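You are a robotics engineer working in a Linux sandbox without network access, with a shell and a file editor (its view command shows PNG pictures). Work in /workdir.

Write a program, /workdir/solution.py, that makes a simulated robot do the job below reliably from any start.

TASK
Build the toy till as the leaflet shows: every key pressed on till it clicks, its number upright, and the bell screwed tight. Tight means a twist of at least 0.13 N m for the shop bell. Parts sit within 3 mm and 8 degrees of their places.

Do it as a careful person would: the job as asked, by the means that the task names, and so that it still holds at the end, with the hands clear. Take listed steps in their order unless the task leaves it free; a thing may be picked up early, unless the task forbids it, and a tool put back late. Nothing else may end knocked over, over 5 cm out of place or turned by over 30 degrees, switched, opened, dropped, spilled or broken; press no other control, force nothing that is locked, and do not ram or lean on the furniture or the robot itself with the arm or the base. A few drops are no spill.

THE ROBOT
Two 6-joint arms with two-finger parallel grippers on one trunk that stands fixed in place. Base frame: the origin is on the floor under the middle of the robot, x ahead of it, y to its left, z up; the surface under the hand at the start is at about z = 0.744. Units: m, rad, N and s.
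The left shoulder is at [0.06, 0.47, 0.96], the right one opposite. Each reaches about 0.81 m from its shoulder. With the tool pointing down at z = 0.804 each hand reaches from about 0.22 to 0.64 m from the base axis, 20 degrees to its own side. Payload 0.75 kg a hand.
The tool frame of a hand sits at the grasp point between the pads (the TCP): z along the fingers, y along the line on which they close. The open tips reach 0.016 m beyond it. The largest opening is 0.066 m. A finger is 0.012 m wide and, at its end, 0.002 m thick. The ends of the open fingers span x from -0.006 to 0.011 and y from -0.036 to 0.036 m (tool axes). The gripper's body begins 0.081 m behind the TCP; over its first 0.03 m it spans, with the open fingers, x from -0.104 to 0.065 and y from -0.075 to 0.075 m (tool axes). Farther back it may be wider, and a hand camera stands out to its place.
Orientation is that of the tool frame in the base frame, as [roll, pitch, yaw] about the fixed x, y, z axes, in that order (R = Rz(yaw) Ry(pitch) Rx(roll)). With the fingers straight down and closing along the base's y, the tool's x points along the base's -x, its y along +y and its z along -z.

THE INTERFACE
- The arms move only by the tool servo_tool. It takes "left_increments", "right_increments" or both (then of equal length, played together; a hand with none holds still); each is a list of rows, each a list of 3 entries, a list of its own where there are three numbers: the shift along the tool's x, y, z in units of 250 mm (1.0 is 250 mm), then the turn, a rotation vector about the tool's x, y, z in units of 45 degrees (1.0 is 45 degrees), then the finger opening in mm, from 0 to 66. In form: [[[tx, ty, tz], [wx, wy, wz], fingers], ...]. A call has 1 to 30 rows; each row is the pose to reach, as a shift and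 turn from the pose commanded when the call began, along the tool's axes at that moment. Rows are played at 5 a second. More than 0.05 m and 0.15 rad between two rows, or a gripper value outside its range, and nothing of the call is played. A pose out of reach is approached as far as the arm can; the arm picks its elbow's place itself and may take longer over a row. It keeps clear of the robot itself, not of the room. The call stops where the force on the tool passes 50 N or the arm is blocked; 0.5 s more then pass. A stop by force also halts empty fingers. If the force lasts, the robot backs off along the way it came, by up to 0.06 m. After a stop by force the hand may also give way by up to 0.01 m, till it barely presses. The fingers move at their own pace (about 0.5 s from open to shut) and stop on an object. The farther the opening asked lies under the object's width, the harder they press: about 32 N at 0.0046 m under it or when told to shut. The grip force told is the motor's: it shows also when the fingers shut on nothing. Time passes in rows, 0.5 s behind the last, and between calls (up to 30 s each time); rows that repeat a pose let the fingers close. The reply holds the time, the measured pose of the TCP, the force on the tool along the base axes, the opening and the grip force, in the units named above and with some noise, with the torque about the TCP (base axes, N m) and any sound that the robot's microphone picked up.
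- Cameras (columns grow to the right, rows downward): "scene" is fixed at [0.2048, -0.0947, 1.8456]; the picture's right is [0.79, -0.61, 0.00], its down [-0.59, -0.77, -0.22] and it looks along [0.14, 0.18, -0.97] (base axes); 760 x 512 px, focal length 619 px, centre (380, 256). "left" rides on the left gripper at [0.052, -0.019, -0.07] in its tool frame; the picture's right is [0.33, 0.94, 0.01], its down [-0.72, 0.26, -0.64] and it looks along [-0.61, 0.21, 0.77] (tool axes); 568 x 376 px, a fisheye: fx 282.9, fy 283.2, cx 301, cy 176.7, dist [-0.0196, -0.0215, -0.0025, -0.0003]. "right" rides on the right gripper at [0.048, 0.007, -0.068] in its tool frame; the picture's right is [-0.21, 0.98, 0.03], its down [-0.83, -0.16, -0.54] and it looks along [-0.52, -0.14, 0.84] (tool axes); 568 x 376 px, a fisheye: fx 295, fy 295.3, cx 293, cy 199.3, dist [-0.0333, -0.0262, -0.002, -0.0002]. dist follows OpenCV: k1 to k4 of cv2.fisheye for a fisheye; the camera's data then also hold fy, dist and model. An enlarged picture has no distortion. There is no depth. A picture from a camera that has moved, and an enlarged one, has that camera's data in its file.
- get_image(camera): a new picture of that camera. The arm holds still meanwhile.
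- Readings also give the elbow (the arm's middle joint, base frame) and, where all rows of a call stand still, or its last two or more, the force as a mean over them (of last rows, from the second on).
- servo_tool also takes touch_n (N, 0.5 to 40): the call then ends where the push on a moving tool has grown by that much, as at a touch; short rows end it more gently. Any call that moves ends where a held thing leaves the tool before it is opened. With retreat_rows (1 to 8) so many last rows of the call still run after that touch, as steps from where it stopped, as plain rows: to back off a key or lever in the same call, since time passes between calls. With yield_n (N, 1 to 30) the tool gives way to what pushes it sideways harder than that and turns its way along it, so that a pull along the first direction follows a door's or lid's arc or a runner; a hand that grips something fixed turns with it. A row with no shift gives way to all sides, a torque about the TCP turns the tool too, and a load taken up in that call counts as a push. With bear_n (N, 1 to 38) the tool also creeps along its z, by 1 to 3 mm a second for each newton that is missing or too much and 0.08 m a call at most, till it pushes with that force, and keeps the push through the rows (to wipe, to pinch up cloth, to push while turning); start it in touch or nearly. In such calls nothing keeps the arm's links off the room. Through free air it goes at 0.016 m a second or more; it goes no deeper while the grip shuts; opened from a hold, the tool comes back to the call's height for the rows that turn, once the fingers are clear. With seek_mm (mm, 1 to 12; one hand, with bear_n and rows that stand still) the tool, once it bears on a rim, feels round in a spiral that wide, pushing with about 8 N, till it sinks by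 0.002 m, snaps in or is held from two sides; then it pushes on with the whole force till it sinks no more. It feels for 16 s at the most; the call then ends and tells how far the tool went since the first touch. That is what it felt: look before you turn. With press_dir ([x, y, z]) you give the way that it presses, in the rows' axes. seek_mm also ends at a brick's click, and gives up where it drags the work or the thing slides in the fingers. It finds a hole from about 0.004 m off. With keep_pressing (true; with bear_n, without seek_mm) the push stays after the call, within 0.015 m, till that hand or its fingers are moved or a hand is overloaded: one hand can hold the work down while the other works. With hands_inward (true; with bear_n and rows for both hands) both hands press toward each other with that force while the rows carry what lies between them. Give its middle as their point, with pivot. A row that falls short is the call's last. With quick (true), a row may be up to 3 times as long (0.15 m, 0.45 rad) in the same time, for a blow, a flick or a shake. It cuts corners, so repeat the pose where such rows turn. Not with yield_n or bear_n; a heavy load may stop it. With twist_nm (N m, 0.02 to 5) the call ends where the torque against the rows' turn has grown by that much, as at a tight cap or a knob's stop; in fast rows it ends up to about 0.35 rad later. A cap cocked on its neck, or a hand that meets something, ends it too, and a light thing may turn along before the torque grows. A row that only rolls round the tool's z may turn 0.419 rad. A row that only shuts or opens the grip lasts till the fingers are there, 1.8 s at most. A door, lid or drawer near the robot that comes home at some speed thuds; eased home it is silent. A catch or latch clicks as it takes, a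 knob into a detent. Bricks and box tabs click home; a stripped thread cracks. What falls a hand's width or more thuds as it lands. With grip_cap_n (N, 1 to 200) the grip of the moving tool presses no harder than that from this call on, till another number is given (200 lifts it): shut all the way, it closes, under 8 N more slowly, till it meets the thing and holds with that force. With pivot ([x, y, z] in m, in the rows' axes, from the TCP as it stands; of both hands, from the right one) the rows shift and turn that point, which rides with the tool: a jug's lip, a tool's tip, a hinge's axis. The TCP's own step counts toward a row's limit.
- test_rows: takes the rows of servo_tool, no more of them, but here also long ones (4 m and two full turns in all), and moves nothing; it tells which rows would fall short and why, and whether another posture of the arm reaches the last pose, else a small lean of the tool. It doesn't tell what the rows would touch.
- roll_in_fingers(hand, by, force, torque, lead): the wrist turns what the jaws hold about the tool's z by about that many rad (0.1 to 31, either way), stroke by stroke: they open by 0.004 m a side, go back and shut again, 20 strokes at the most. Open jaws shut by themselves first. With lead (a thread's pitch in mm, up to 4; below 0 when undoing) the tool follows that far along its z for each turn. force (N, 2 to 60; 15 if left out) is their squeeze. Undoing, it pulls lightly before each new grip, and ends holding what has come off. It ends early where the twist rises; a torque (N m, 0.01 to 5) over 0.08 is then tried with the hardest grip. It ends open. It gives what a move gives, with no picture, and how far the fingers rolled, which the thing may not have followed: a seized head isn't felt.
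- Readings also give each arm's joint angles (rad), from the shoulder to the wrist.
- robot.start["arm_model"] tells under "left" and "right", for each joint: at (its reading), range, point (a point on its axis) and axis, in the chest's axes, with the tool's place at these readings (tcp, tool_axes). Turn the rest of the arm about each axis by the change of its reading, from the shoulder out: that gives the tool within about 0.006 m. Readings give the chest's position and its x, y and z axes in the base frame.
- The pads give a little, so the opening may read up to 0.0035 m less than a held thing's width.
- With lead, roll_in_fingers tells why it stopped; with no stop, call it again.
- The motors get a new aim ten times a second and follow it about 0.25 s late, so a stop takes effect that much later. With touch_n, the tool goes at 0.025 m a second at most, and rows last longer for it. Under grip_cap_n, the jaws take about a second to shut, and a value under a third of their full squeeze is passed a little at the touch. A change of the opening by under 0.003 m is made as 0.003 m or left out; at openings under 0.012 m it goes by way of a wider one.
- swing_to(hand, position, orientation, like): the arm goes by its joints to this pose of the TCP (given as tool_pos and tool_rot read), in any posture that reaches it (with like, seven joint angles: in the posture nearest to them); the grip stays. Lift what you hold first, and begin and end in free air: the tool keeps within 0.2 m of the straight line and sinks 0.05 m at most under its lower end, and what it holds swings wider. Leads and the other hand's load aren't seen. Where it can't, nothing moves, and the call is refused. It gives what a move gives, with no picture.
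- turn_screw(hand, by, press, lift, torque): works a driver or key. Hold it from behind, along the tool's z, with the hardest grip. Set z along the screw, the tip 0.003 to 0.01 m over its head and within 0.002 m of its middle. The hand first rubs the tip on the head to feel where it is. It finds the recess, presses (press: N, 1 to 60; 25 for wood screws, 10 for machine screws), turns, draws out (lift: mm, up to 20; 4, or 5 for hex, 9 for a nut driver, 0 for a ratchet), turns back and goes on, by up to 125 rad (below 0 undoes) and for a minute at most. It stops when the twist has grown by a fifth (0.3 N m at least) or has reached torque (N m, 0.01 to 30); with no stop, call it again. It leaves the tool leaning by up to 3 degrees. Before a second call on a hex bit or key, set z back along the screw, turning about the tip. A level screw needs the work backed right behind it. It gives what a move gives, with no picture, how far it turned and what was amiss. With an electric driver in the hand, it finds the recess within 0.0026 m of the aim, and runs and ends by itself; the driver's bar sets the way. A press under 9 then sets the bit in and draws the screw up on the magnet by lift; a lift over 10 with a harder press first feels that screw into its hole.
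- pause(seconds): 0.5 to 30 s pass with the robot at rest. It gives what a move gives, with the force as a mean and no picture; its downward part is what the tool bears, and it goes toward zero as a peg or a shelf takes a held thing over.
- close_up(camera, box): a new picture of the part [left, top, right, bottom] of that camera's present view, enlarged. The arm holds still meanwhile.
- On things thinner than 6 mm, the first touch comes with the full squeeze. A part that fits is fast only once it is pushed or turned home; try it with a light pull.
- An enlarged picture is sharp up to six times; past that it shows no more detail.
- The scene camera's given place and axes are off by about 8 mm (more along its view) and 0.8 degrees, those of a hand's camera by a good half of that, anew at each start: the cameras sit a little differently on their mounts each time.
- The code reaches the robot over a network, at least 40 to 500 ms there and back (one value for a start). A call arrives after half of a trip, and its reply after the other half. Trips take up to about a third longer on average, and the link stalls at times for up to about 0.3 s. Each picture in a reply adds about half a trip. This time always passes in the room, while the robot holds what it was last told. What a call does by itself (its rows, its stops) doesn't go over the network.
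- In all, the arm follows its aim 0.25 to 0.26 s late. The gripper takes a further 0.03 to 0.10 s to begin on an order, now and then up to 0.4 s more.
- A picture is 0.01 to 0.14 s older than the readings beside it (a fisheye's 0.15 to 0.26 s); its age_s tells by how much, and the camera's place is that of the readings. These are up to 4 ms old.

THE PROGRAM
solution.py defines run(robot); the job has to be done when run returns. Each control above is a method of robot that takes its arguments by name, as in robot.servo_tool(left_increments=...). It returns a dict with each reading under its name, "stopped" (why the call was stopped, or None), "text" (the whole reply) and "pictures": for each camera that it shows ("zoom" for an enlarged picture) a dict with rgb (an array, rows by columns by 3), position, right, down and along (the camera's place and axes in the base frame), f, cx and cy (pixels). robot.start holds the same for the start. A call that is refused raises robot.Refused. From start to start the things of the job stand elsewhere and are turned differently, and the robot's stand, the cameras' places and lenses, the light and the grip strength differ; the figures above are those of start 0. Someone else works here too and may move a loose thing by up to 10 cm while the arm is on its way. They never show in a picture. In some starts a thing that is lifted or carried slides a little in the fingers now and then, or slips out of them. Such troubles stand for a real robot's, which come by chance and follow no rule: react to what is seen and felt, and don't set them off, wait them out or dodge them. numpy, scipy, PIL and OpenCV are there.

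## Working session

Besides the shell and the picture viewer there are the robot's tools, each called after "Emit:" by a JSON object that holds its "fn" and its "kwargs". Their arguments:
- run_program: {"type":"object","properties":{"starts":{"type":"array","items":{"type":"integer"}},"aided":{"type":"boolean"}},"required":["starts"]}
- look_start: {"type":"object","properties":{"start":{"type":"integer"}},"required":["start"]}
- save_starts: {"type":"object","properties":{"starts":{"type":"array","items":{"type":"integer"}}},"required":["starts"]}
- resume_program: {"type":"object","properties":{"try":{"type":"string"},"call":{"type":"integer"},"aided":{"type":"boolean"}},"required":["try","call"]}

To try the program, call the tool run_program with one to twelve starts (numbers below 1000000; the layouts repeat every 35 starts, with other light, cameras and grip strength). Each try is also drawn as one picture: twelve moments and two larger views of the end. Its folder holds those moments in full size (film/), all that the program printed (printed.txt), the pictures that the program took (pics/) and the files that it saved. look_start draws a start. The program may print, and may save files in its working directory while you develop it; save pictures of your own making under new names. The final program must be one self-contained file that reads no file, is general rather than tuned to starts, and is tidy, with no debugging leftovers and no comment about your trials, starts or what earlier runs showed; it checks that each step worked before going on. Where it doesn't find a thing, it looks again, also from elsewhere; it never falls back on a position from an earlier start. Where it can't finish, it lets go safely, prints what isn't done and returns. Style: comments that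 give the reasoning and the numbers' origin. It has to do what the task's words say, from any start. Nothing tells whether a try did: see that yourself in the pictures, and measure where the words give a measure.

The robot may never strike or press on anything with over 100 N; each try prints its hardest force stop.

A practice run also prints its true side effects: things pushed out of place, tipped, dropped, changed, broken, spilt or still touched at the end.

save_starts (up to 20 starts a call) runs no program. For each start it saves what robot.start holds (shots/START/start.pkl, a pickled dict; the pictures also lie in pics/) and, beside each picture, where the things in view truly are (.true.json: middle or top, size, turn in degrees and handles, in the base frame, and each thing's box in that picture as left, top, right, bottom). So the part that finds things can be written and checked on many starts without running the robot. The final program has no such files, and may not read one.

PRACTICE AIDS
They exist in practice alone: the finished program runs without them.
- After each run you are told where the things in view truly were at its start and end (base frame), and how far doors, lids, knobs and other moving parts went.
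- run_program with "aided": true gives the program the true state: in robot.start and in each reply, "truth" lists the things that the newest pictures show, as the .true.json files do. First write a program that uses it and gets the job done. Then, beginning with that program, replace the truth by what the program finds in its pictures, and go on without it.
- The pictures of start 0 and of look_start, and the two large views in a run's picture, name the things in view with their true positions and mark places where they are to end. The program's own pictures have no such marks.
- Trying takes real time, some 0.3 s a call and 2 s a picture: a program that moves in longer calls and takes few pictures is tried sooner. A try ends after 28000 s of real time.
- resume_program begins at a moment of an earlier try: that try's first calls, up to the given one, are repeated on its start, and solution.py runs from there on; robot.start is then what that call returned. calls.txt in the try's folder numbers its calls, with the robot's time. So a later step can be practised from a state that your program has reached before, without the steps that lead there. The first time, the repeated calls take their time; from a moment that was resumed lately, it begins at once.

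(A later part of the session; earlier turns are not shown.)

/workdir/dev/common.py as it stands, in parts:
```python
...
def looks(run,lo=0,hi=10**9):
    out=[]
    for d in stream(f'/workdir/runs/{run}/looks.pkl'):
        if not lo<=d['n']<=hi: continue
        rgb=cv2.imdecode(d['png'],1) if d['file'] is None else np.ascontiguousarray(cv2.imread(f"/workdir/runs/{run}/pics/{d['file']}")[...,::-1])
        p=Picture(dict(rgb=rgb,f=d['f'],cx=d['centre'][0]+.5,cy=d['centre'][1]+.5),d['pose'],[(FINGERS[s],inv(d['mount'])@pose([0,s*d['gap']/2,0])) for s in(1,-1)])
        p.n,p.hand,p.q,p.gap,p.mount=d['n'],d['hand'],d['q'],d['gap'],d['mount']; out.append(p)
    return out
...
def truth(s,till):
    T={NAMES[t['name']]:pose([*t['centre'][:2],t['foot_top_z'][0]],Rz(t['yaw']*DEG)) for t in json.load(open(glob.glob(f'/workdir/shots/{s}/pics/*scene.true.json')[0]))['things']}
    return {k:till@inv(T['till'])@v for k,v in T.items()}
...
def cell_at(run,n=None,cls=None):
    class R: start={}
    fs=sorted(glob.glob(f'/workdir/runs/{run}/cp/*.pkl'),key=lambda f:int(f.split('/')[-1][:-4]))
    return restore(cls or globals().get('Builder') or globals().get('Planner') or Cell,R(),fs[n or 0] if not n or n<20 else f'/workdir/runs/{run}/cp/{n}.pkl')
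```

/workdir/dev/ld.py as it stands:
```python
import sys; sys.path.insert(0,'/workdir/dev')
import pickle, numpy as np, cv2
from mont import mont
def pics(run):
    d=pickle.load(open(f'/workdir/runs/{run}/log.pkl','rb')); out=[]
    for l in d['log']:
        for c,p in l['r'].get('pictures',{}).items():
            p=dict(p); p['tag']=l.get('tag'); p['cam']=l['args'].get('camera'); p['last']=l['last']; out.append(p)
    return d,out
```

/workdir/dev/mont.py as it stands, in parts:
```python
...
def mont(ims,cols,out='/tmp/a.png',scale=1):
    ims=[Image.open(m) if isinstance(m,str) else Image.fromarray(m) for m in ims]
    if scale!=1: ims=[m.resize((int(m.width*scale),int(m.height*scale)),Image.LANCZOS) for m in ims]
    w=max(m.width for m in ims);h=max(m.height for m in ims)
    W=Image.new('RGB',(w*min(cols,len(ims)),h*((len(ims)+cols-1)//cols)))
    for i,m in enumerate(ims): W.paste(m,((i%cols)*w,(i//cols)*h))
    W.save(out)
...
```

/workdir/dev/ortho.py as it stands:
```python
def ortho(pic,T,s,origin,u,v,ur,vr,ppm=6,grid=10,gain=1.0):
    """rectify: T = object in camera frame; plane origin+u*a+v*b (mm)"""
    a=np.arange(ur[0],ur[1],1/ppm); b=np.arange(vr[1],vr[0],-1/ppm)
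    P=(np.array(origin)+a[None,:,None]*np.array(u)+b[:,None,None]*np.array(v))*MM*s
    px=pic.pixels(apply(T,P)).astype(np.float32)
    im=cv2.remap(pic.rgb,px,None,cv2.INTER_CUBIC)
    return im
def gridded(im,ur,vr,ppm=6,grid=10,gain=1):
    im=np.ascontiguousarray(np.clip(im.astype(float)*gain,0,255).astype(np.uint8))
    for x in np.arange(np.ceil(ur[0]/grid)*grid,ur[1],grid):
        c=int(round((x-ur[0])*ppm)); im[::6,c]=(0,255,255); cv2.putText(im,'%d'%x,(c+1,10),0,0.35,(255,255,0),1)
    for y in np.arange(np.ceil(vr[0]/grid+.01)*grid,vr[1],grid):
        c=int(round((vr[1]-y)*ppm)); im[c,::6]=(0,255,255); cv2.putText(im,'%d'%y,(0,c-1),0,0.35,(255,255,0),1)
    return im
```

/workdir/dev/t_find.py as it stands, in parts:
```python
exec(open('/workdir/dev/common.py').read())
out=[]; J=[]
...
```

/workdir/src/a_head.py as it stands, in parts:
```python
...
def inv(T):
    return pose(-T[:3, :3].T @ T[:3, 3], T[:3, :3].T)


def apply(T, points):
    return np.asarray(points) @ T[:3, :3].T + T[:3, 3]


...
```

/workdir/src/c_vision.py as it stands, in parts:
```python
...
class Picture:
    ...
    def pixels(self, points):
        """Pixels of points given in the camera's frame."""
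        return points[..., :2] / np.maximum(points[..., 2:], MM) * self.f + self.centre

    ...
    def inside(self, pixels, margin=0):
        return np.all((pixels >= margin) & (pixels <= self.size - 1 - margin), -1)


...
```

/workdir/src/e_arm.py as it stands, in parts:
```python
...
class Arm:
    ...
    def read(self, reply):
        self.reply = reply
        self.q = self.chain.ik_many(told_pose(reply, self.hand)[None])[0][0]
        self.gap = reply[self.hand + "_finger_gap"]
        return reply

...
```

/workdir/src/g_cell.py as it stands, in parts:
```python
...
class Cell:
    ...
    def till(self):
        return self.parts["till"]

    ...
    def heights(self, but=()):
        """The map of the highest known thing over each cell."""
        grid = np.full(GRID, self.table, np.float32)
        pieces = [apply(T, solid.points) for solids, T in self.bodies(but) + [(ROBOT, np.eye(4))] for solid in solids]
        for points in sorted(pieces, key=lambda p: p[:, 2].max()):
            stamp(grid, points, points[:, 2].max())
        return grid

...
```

Emit:
{"fn": "run_program", "kwargs": {"starts": [44,50,57,30,10,40]}}

```text
start 44: the program ran to its end; ended at 121 s after 138 calls; force stops 0; side effects: none; picture: runs/010_start44/film.png
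truly, at the start (base frame, m): till body middle [0.515, -0.024, 0.787], turned -77.0 degrees; cash insert middle [0.552, 0.22, 0.764], turned -134.0 degrees; display post middle [0.704, -0.167, 0.781], turned -95.0 degrees; price display middle [0.382, -0.33, 0.767], turned -68.0 degrees; paper roll middle [0.56, -0.491, 0.763], turned -84.0 degrees; gold play coin middle [0.448, -0.229, 0.768], turned 103.0 degrees; silver play coin middle [0.47, -0.321, 0.766], turned 103.0 degrees; brown play coin middle [0.459, -0.276, 0.764], turned 103.0 degrees; number five key middle [0.308, 0.22, 0.755], turned -26.0 degrees; number seven key middle [0.368, 0.328, 0.755], turned 50.0 degrees; number two key middle [0.385, 0.282, 0.755], turned -103.0 degrees; number nine key middle [0.338, 0.066, 0.755], turned -158.0 degrees; number one key middle [0.291, 0.357, 0.755], turned 6.0 degrees; number zero key middle [0.331, 0.127, 0.755], turned 173.0 degrees; number eight key middle [0.566, 0.43, 0.755], turned 167.0 degrees; number three key middle [0.369, -0.017, 0.755], turned -149.0 degrees
truly, at the end (base frame, m): till body middle [0.515, -0.024, 0.787], turned -77.0 degrees; cash insert middle [0.552, 0.22, 0.764], turned -134.0 degrees; display post middle [0.704, -0.167, 0.781], turned -95.0 degrees; price display middle [0.382, -0.33, 0.767], turned -68.0 degrees; paper roll middle [0.56, -0.491, 0.763], turned -84.0 degrees; gold play coin middle [0.448, -0.229, 0.768], turned 103.0 degrees; silver play coin middle [0.47, -0.321, 0.766], turned 103.0 degrees; brown play coin middle [0.459, -0.276, 0.764], turned 103.0 degrees; number five key middle [0.308, 0.22, 0.755], turned -26.0 degrees; number seven key middle [0.368, 0.328, 0.755], turned 50.0 degrees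; number two key middle [0.385, 0.282, 0.755], turned -103.0 degrees; number nine key middle [0.338, 0.066, 0.755], turned -158.0 degrees; number one key middle [0.291, 0.357, 0.755], turned 6.0 degrees; number zero key middle [0.331, 0.127, 0.755], turned 173.0 degrees; number eight key middle [0.566, 0.43, 0.755], turned 167.0 degrees; number three key middle [0.369, -0.017, 0.755], turned -149.0 degrees
{}
real 147 s, cpu 15 s

start 50: the program ran to its end; ended at 113 s after 133 calls; force stops 0; side effects: none; picture: runs/010_start50/film.png
truly, at the start (base frame, m): till body middle [0.538, -0.064, 0.77], turned -112.0 degrees; cash insert middle [0.595, 0.354, 0.749], turned -6.0 degrees; display post middle [0.685, 0.13, 0.764], turned -42.0 degrees; price display middle [0.746, -0.362, 0.752], turned -41.0 degrees; paper roll middle [0.437, -0.243, 0.748], turned 163.0 degrees; gold play coin middle [0.438, -0.431, 0.753], turned 78.0 degrees; silver play coin middle [0.456, -0.345, 0.751], turned 78.0 degrees; brown play coin middle [0.447, -0.389, 0.749], turned 78.0 degrees; number five key middle [0.324, 0.007, 0.741], turned -133.0 degrees; number seven key middle [0.406, 0.366, 0.741], turned -31.0 degrees; number two key middle [0.435, 0.241, 0.741], turned -71.0 degrees; number nine key middle [0.401, 0.212, 0.741], turned 80.0 degrees; number one key middle [0.425, 0.02, 0.741], turned 128.0 degrees; number zero key middle [0.586, 0.125, 0.741], turned 141.0 degrees; number eight key middle [0.39, 0.054, 0.741], turned 18.0 degrees; number three key middle [0.655, 0.207, 0.741], turned -116.0 degrees
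truly, at the end (base frame, m): till body middle [0.538, -0.064, 0.77], turned -112.0 degrees; cash insert middle [0.595, 0.354, 0.749], turned -6.0 degrees; display post middle [0.685, 0.13, 0.764], turned -42.0 degrees; price display middle [0.746, -0.362, 0.752], turned -41.0 degrees; paper roll middle [0.437, -0.243, 0.748], turned 163.0 degrees; gold play coin middle [0.438, -0.431, 0.753], turned 78.0 degrees; silver play coin middle [0.456, -0.345, 0.751], turned 78.0 degrees; brown play coin middle [0.447, -0.389, 0.749], turned 78.0 degrees; number five key middle [0.324, 0.007, 0.741], turned -133.0 degrees; number seven key middle [0.406, 0.366, 0.741], turned -31.0 degrees; number two key middle [0.435, 0.241, 0.741], turned -71.0 degrees; number nine key middle [0.401, 0.212, 0.741], turned 80.0 degrees; number one key middle [0.425, 0.02, 0.741], turned 128.0 degrees; number zero key middle [0.586, 0.125, 0.741], turned 141.0 degrees; number eight key middle [0.39, 0.054, 0.741], turned 18.0 degrees; number three key middle [0.655, 0.207, 0.741], turned -116.0 degrees
{'brown': 0.0}
real 144 s, cpu 15 s

start 57: the program ran to its end; ended at 118 s after 152 calls; force stops 0; side effects: none; picture: runs/010_start57/film.png
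truly, at the start (base frame, m): till body middle [0.454, -0.077, 0.777], turned -176.0 degrees; cash insert middle [0.513, 0.311, 0.757], turned 10.0 degrees; display post middle [0.205, -0.135, 0.772], turned -154.0 degrees; price display middle [0.451, -0.368, 0.76], turned 86.0 degrees; paper roll middle [0.259, -0.24, 0.756], turned 91.0 degrees; gold play coin middle [0.35, -0.413, 0.76], turned 94.0 degrees; silver play coin middle [0.344, -0.327, 0.759], turned 97.0 degrees; brown play coin middle [0.347, -0.371, 0.757], turned 94.0 degrees; number five key middle [0.262, 0.359, 0.748], turned 174.0 degrees; number seven key middle [0.257, 0.292, 0.748], turned 4.0 degrees; number two key middle [0.301, 0.055, 0.748], turned 64.0 degrees; number nine key middle [0.3, -0.106, 0.748], turned 45.0 degrees; number one key middle [0.28, 0.192, 0.748], turned 130.0 degrees; number zero key middle [0.525, 0.11, 0.748], turned -103.0 degrees; number eight key middle [0.262, -0.03, 0.748], turned 141.0 degrees; number three key middle [0.217, 0.133, 0.748], turned 79.0 degrees
truly, at the end (base frame, m): till body middle [0.454, -0.077, 0.777], turned -176.0 degrees; cash insert middle [0.513, 0.311, 0.757], turned 10.0 degrees; display post middle [0.205, -0.135, 0.772], turned -154.0 degrees; price display middle [0.451, -0.368, 0.76], turned 86.0 degrees; paper roll middle [0.259, -0.24, 0.756], turned 91.0 degrees; gold play coin middle [0.35, -0.413, 0.76], turned 94.0 degrees; silver play coin middle [0.344, -0.327, 0.759], turned 97.0 degrees; brown play coin middle [0.347, -0.371, 0.757], turned 94.0 degrees; number five key middle [0.262, 0.359, 0.748], turned 174.0 degrees; number seven key middle [0.257, 0.292, 0.748], turned 4.0 degrees; number two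 key middle [0.301, 0.055, 0.748], turned 64.0 degrees; number nine key middle [0.3, -0.106, 0.748], turned 45.0 degrees; number one key middle [0.28, 0.192, 0.748], turned 130.0 degrees; number zero key middle [0.525, 0.11, 0.748], turned -103.0 degrees; number eight key middle [0.262, -0.03, 0.748], turned 141.0 degrees; number three key middle [0.217, 0.133, 0.748], turned 79.0 degrees
{'bell': 0.0, '3': 0.73, 'gold': 0.0, 'post': 0.0}
real 156 s, cpu 20 s

start 30: the program ran to its end; ended at 114 s after 148 calls; force stops 0; side effects: none; picture: runs/010_start30/film.png
truly, at the start (base frame, m): till body middle [0.424, -0.052, 0.786], turned -118.0 degrees; cash insert middle [0.471, 0.27, 0.765], turned -90.0 degrees; display post middle [0.453, -0.4, 0.78], turned 70.0 degrees; price display middle [0.439, -0.496, 0.768], turned -51.0 degrees; paper roll middle [0.276, -0.023, 0.764], turned 148.0 degrees; gold play coin middle [0.273, -0.342, 0.769], turned -100.0 degrees; silver play coin middle [0.288, -0.253, 0.767], turned -100.0 degrees; brown play coin middle [0.28, -0.299, 0.765], turned 80.0 degrees; number five key middle [0.266, 0.172, 0.756], turned 126.0 degrees; number seven key middle [0.346, 0.13, 0.756], turned 87.0 degrees; number two key middle [0.232, 0.147, 0.756], turned 28.0 degrees; number nine key middle [0.347, 0.241, 0.756], turned 109.0 degrees; number one key middle [0.627, 0.339, 0.756], turned 64.0 degrees; number zero key middle [0.41, 0.375, 0.756], turned 23.0 degrees; number eight key middle [0.675, 0.16, 0.756], turned 142.0 degrees; number three key middle [0.274, 0.112, 0.756], turned -68.0 degrees
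truly, at the end (base frame, m): till body middle [0.424, -0.052, 0.786], turned -118.0 degrees; cash insert middle [0.471, 0.27, 0.765], turned -90.0 degrees; display post middle [0.453, -0.4, 0.78], turned 70.0 degrees; paper roll middle [0.276, -0.023, 0.764], turned 148.0 degrees; gold play coin middle [0.273, -0.342, 0.769], turned -100.0 degrees; silver play coin middle [0.288, -0.253, 0.767], turned -100.0 degrees; brown play coin middle [0.28, -0.299, 0.765], turned 80.0 degrees; number five key middle [0.266, 0.172, 0.756], turned 126.0 degrees; number seven key middle [0.346, 0.13, 0.756], turned 87.0 degrees; number two key middle [0.232, 0.147, 0.756], turned 28.0 degrees; number nine key middle [0.347, 0.241, 0.756], turned 109.0 degrees; number one key middle [0.627, 0.339, 0.756], turned 64.0 degrees; number zero key middle [0.41, 0.375, 0.756], turned 23.0 degrees; number eight key middle [0.675, 0.16, 0.756], turned 142.0 degrees; number three key middle [0.274, 0.112, 0.756], turned -68.0 degrees; number six key middle [0.627, 0.155, 0.756], turned 29.0 degrees
{}
real 146 s, cpu 18 s

start 10: the program ran to its end; ended at 117 s after 150 calls; force stops 0; side effects: none; picture: runs/010_start10/film.png
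truly, at the start (base frame, m): till body middle [0.503, -0.028, 0.782], turned -98.0 degrees; cash insert middle [0.561, 0.382, 0.759], turned 179.0 degrees; display post middle [0.562, -0.427, 0.775], turned 77.0 degrees; price display middle [0.547, -0.326, 0.762], turned -90.0 degrees; paper roll middle [0.363, -0.199, 0.758], turned 59.0 degrees; gold play coin middle [0.447, -0.408, 0.763], turned 109.0 degrees; silver play coin middle [0.416, -0.317, 0.761], turned 109.0 degrees; brown play coin middle [0.432, -0.363, 0.759], turned 109.0 degrees; number five key middle [0.371, 0.174, 0.749], turned -80.0 degrees; number seven key middle [0.294, 0.268, 0.749], turned 107.0 degrees; number two key middle [0.3, 0.039, 0.749], turned -156.0 degrees; number nine key middle [0.351, -0.01, 0.749], turned -160.0 degrees; number one key middle [0.308, 0.425, 0.749], turned 26.0 degrees; number zero key middle [0.323, 0.138, 0.749], turned 89.0 degrees; number eight key middle [0.658, 0.085, 0.749], turned -166.0 degrees; number three key middle [0.339, -0.083, 0.749], turned -151.0 degrees
truly, at the end (base frame, m): till body middle [0.503, -0.028, 0.782], turned -98.0 degrees; cash insert middle [0.561, 0.382, 0.759], turned 179.0 degrees; display post middle [0.562, -0.427, 0.775], turned 77.0 degrees; price display middle [0.547, -0.326, 0.762], turned -90.0 degrees; paper roll middle [0.363, -0.199, 0.758], turned 59.0 degrees; gold play coin middle [0.447, -0.408, 0.763], turned 109.0 degrees; silver play coin middle [0.416, -0.317, 0.761], turned 109.0 degrees; brown play coin middle [0.432, -0.363, 0.759], turned 109.0 degrees; number five key middle [0.371, 0.174, 0.749], turned -80.0 degrees; number seven key middle [0.294, 0.268, 0.749], turned 107.0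 degrees; number two key middle [0.3, 0.039, 0.749], turned -156.0 degrees; number nine key middle [0.351, -0.01, 0.749], turned -160.0 degrees; number one key middle [0.308, 0.425, 0.749], turned 26.0 degrees; number zero key middle [0.323, 0.138, 0.749], turned 89.0 degrees; number eight key middle [0.658, 0.085, 0.749], turned -166.0 degrees; number three key middle [0.339, -0.083, 0.749], turned -151.0 degrees
{'bell': 0.0}
real 161 s, cpu 19 s

start 40: the program ran to its end; ended at 139 s after 126 calls; force stops 0; side effects: none; picture: runs/010_start40/film.png
truly, at the start (base frame, m): till body middle [0.562, 0.036, 0.785], turned -48.0 degrees; cash insert middle [0.566, 0.351, 0.764], turned -80.0 degrees; display post middle [0.576, -0.25, 0.779], turned -151.0 degrees; price display middle [0.442, -0.053, 0.767], turned 107.0 degrees; paper roll middle [0.723, -0.319, 0.763], turned -23.0 degrees; gold play coin middle [0.352, -0.28, 0.768], turned 100.0 degrees; silver play coin middle [0.337, -0.192, 0.766], turned 100.0 degrees; brown play coin middle [0.344, -0.237, 0.764], turned 100.0 degrees; number five key middle [0.331, 0.084, 0.755], turned 76.0 degrees; number seven key middle [0.315, 0.469, 0.755], turned -173.0 degrees; number two key middle [0.37, -0.072, 0.755], turned -180.0 degrees; number nine key middle [0.31, 0.05, 0.755], turned 118.0 degrees; number one key middle [0.312, 0.308, 0.755], turned -173.0 degrees; number zero key middle [0.374, 0.177, 0.755], turned -171.0 degrees; number eight key middle [0.458, 0.33, 0.755], turned 70.0 degrees; number three key middle [0.544, 0.216, 0.755], turned 61.0 degrees
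truly, at the end (base frame, m): till body middle [0.562, 0.036, 0.785], turned -48.0 degrees; cash insert middle [0.566, 0.351, 0.764], turned -80.0 degrees; display post middle [0.576, -0.25, 0.779], turned -151.0 degrees; price display middle [0.442, -0.053, 0.767], turned 107.0 degrees; paper roll middle [0.723, -0.319, 0.763], turned -23.0 degrees; gold play coin middle [0.352, -0.28, 0.768], turned 100.0 degrees; silver play coin middle [0.337, -0.192, 0.766], turned 100.0 degrees; brown play coin middle [0.344, -0.237, 0.764], turned 100.0 degrees; number five key middle [0.331, 0.084, 0.755], turned 76.0 degrees; number seven key middle [0.315, 0.469, 0.755], turned -173.0 degrees; number two key middle [0.37, -0.072, 0.755], turned -180.0 degrees; number nine key middle [0.31, 0.05, 0.755], turned 118.0 degrees; number one key middle [0.312, 0.308, 0.755], turned -173.0 degrees; number zero key middle [0.374, 0.177, 0.755], turned -171.0 degrees; number eight key middle [0.458, 0.33, 0.755], turned 70.0 degrees; number three key middle [0.544, 0.216, 0.755], turned 61.0 degrees
{}
real 144 s, cpu 14 s
```

```bash
cd /workdir; export OMP_NUM_THREADS=1
for r in 50:brown 57:bell 57:gold 57:post 10:bell; do echo $r; grep "judge ${r#*:}" runs/010_start${r%:*}/notes.txt | head -6; done; grep -h "judge bell" runs/010_start{44,50,30,40}/notes.txt
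cat > /tmp/t.py <<'E'
exec(open('/workdir/dev/common.py').read())
out=[]; maps=[]
for s,k,xy in((50,'brown',None),(57,'gold',None),(57,'post',None),(10,'bell',(.62,-.26))):
    c=cell_at(f'010_start{s}'); P=np.r_[xy,c.table] if xy else truth(s%35,c.till.pose)[k][:3,3]; L=[]
    for p in looks(f'010_start{s}',54):
        v=apply(inv(p.pose),P+[0,0,.02]); u=p.pixels(v)
        if p.inside(u,10):
            r=int(.09*p.f/v[2]); im=np.ascontiguousarray(cv2.resize(cv2.getRectSubPix(p.rgb,(r,r),tuple(u)),(150,150))[::-1,::-1]); cv2.putText(im,'%d %d'%(p.n,r),(2,12),0,.4,(255,0,0)); L.append(im)
    out+=(L+[np.zeros((150,150,3),np.uint8)]*6)[:6]
for s in(44,50,57,30,10,40):
    c=cell_at(f'010_start{s}'); im=np.stack([np.clip((c.clutter-c.table)*1000+55,0,255)*(c.clutter>c.table+.001),c.floor*90,np.clip((c.heights()-c.table)*9000,0,255)],-1).astype(np.uint8)
    maps.append(im[520:120:-1,820:80:-1])
mont(out,12); mont(maps,3,out='/tmp/b.png',scale=.7)
E
python3 /tmp/t.py
```

```text
50:brown
#95 86s judge brown <747.3 140.9 750.5 y86.8 t0.0> 0.697 0.752 0.938 0.13
#102 89s judge brown <747.5 141.6 750.6 y104.8 t0.0> 0.722 0.78 0.914 0.131
57:bell
57:gold
#80 74s judge gold <337.9 270.1 759.8 y109.8 t0.1> 0.615 0.911 0.524 0.939
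57:post
#137 109s judge post <256.2 -241.9 771.9 y2.1 t1.3> 0.611 1 1 0.090
10:bell
#105 88s judge bell <734.6 146.2 749.0 y3.9 t0.0> 0.723 1 0.7 0.669
#117 101s judge bell <290.1 -345.3 754.5 y-0.8 t0.1> 0.609 1 0.985 0.299
#129 111s judge bell <396.3 -161.1 755.7 y10.5 t0.1> 0.908 1 0.897 1.64
#59 62s judge bell <229.6 418.8 740.9 y0.9 t0.1> 0.608 1 1 0.888
#107 94s judge bell <276.8 -342.1 741.0 y-1.7 t0.1> 0.672 1 1 0.439
#116 99s judge bell <629.5 -404.2 743.5 y1.4 t0.1> 1 1 0.955 0.818
#117 99s judge bell <629.4 -404.3 744.0 y-1.1 t0.0> 1 1 0.958 0.824
#120 102s judge bell <630.3 -403.2 743.7 y-6.8 t0.1> 1 1 0.948 0.964
#131 103s judge bell <360.2 -298.6 756.0 y-4.0 t0.0> 0.808 0.554 0.915 0.88
#141 106s judge bell <361.0 -299.2 757.5 y-4.2 t0.1> 1 1 0.901 1.33
#114 123s judge bell <560.8 -315.4 756.2 y-7.1 t0.3> 1 1 0.948 1.24
```

View /tmp/a.png

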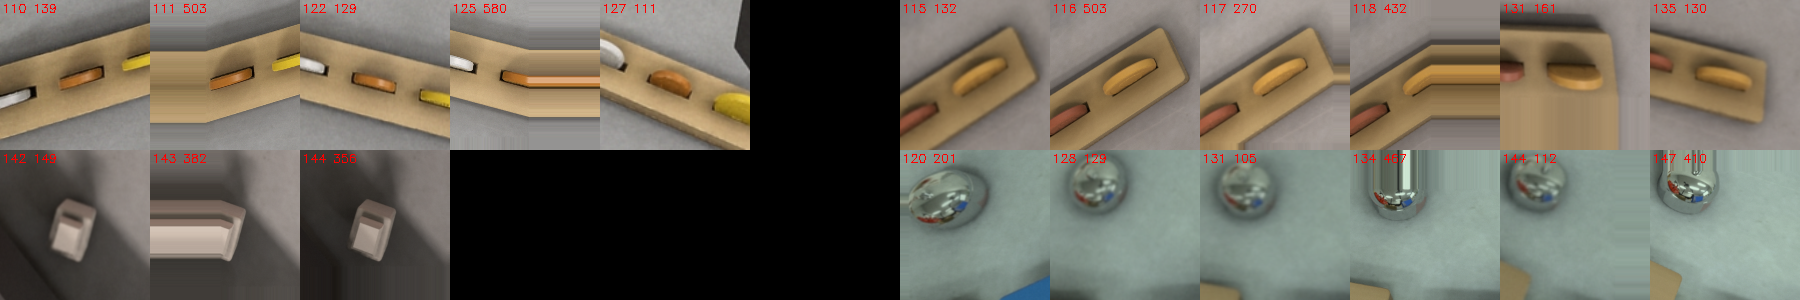

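View /tmp/b.png

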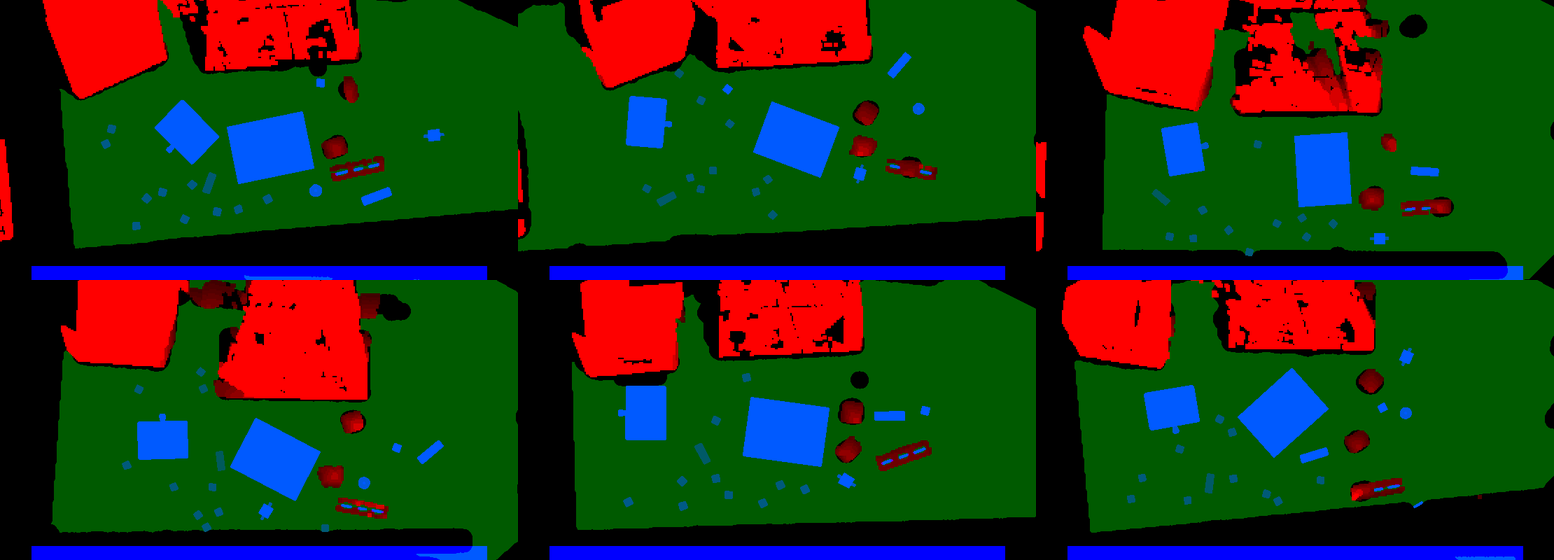

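```bash
cd /workdir && ls && ls src dev runs && wc -l src/*.py dev/*
```

```text
dev
old
pics
runs
shots
solution.py
src
start0
dev:
ba.py
base0.py
build.sh
cal.pkl
cal.py
common.py
devtail.py
fit_fing.py
fit_parts.py
fit_till.py
kin0.py
ld.py
mont.py
ortho.py
show.py
t_find.py
tillobs.pkl

runs:
002_start18
004_start0
005_start0
005_start12
006_start2
007_start5
008_start23
009_start10
009_start13
009_start30
009_start4
010_start10
010_start30
010_start40
010_start44
010_start50
010_start57

src:
a_head.py
b_models.py
b_parts.py
c_vision.py
d_kin.py
e_arm.py
f_find.py
g_cell.py
    86 src/a_head.py
    95 src/b_models.py
   117 src/b_parts.py
   185 src/c_vision.py
   107 src/d_kin.py
   171 src/e_arm.py
   246 src/f_find.py
   216 src/g_cell.py
    37 dev/ba.py
    83 dev/base0.py
     3 dev/build.sh
     9 dev/cal.pkl
    40 dev/cal.py
    49 dev/common.py
    62 dev/devtail.py
    40 dev/fit_fing.py
    36 dev/fit_parts.py
    32 dev/fit_till.py
    26 dev/kin0.py
     9 dev/ld.py
    10 dev/mont.py
    14 dev/ortho.py
    17 dev/show.py
    25 dev/t_find.py
  2805 dev/tillobs.pkl
  4520 total
```

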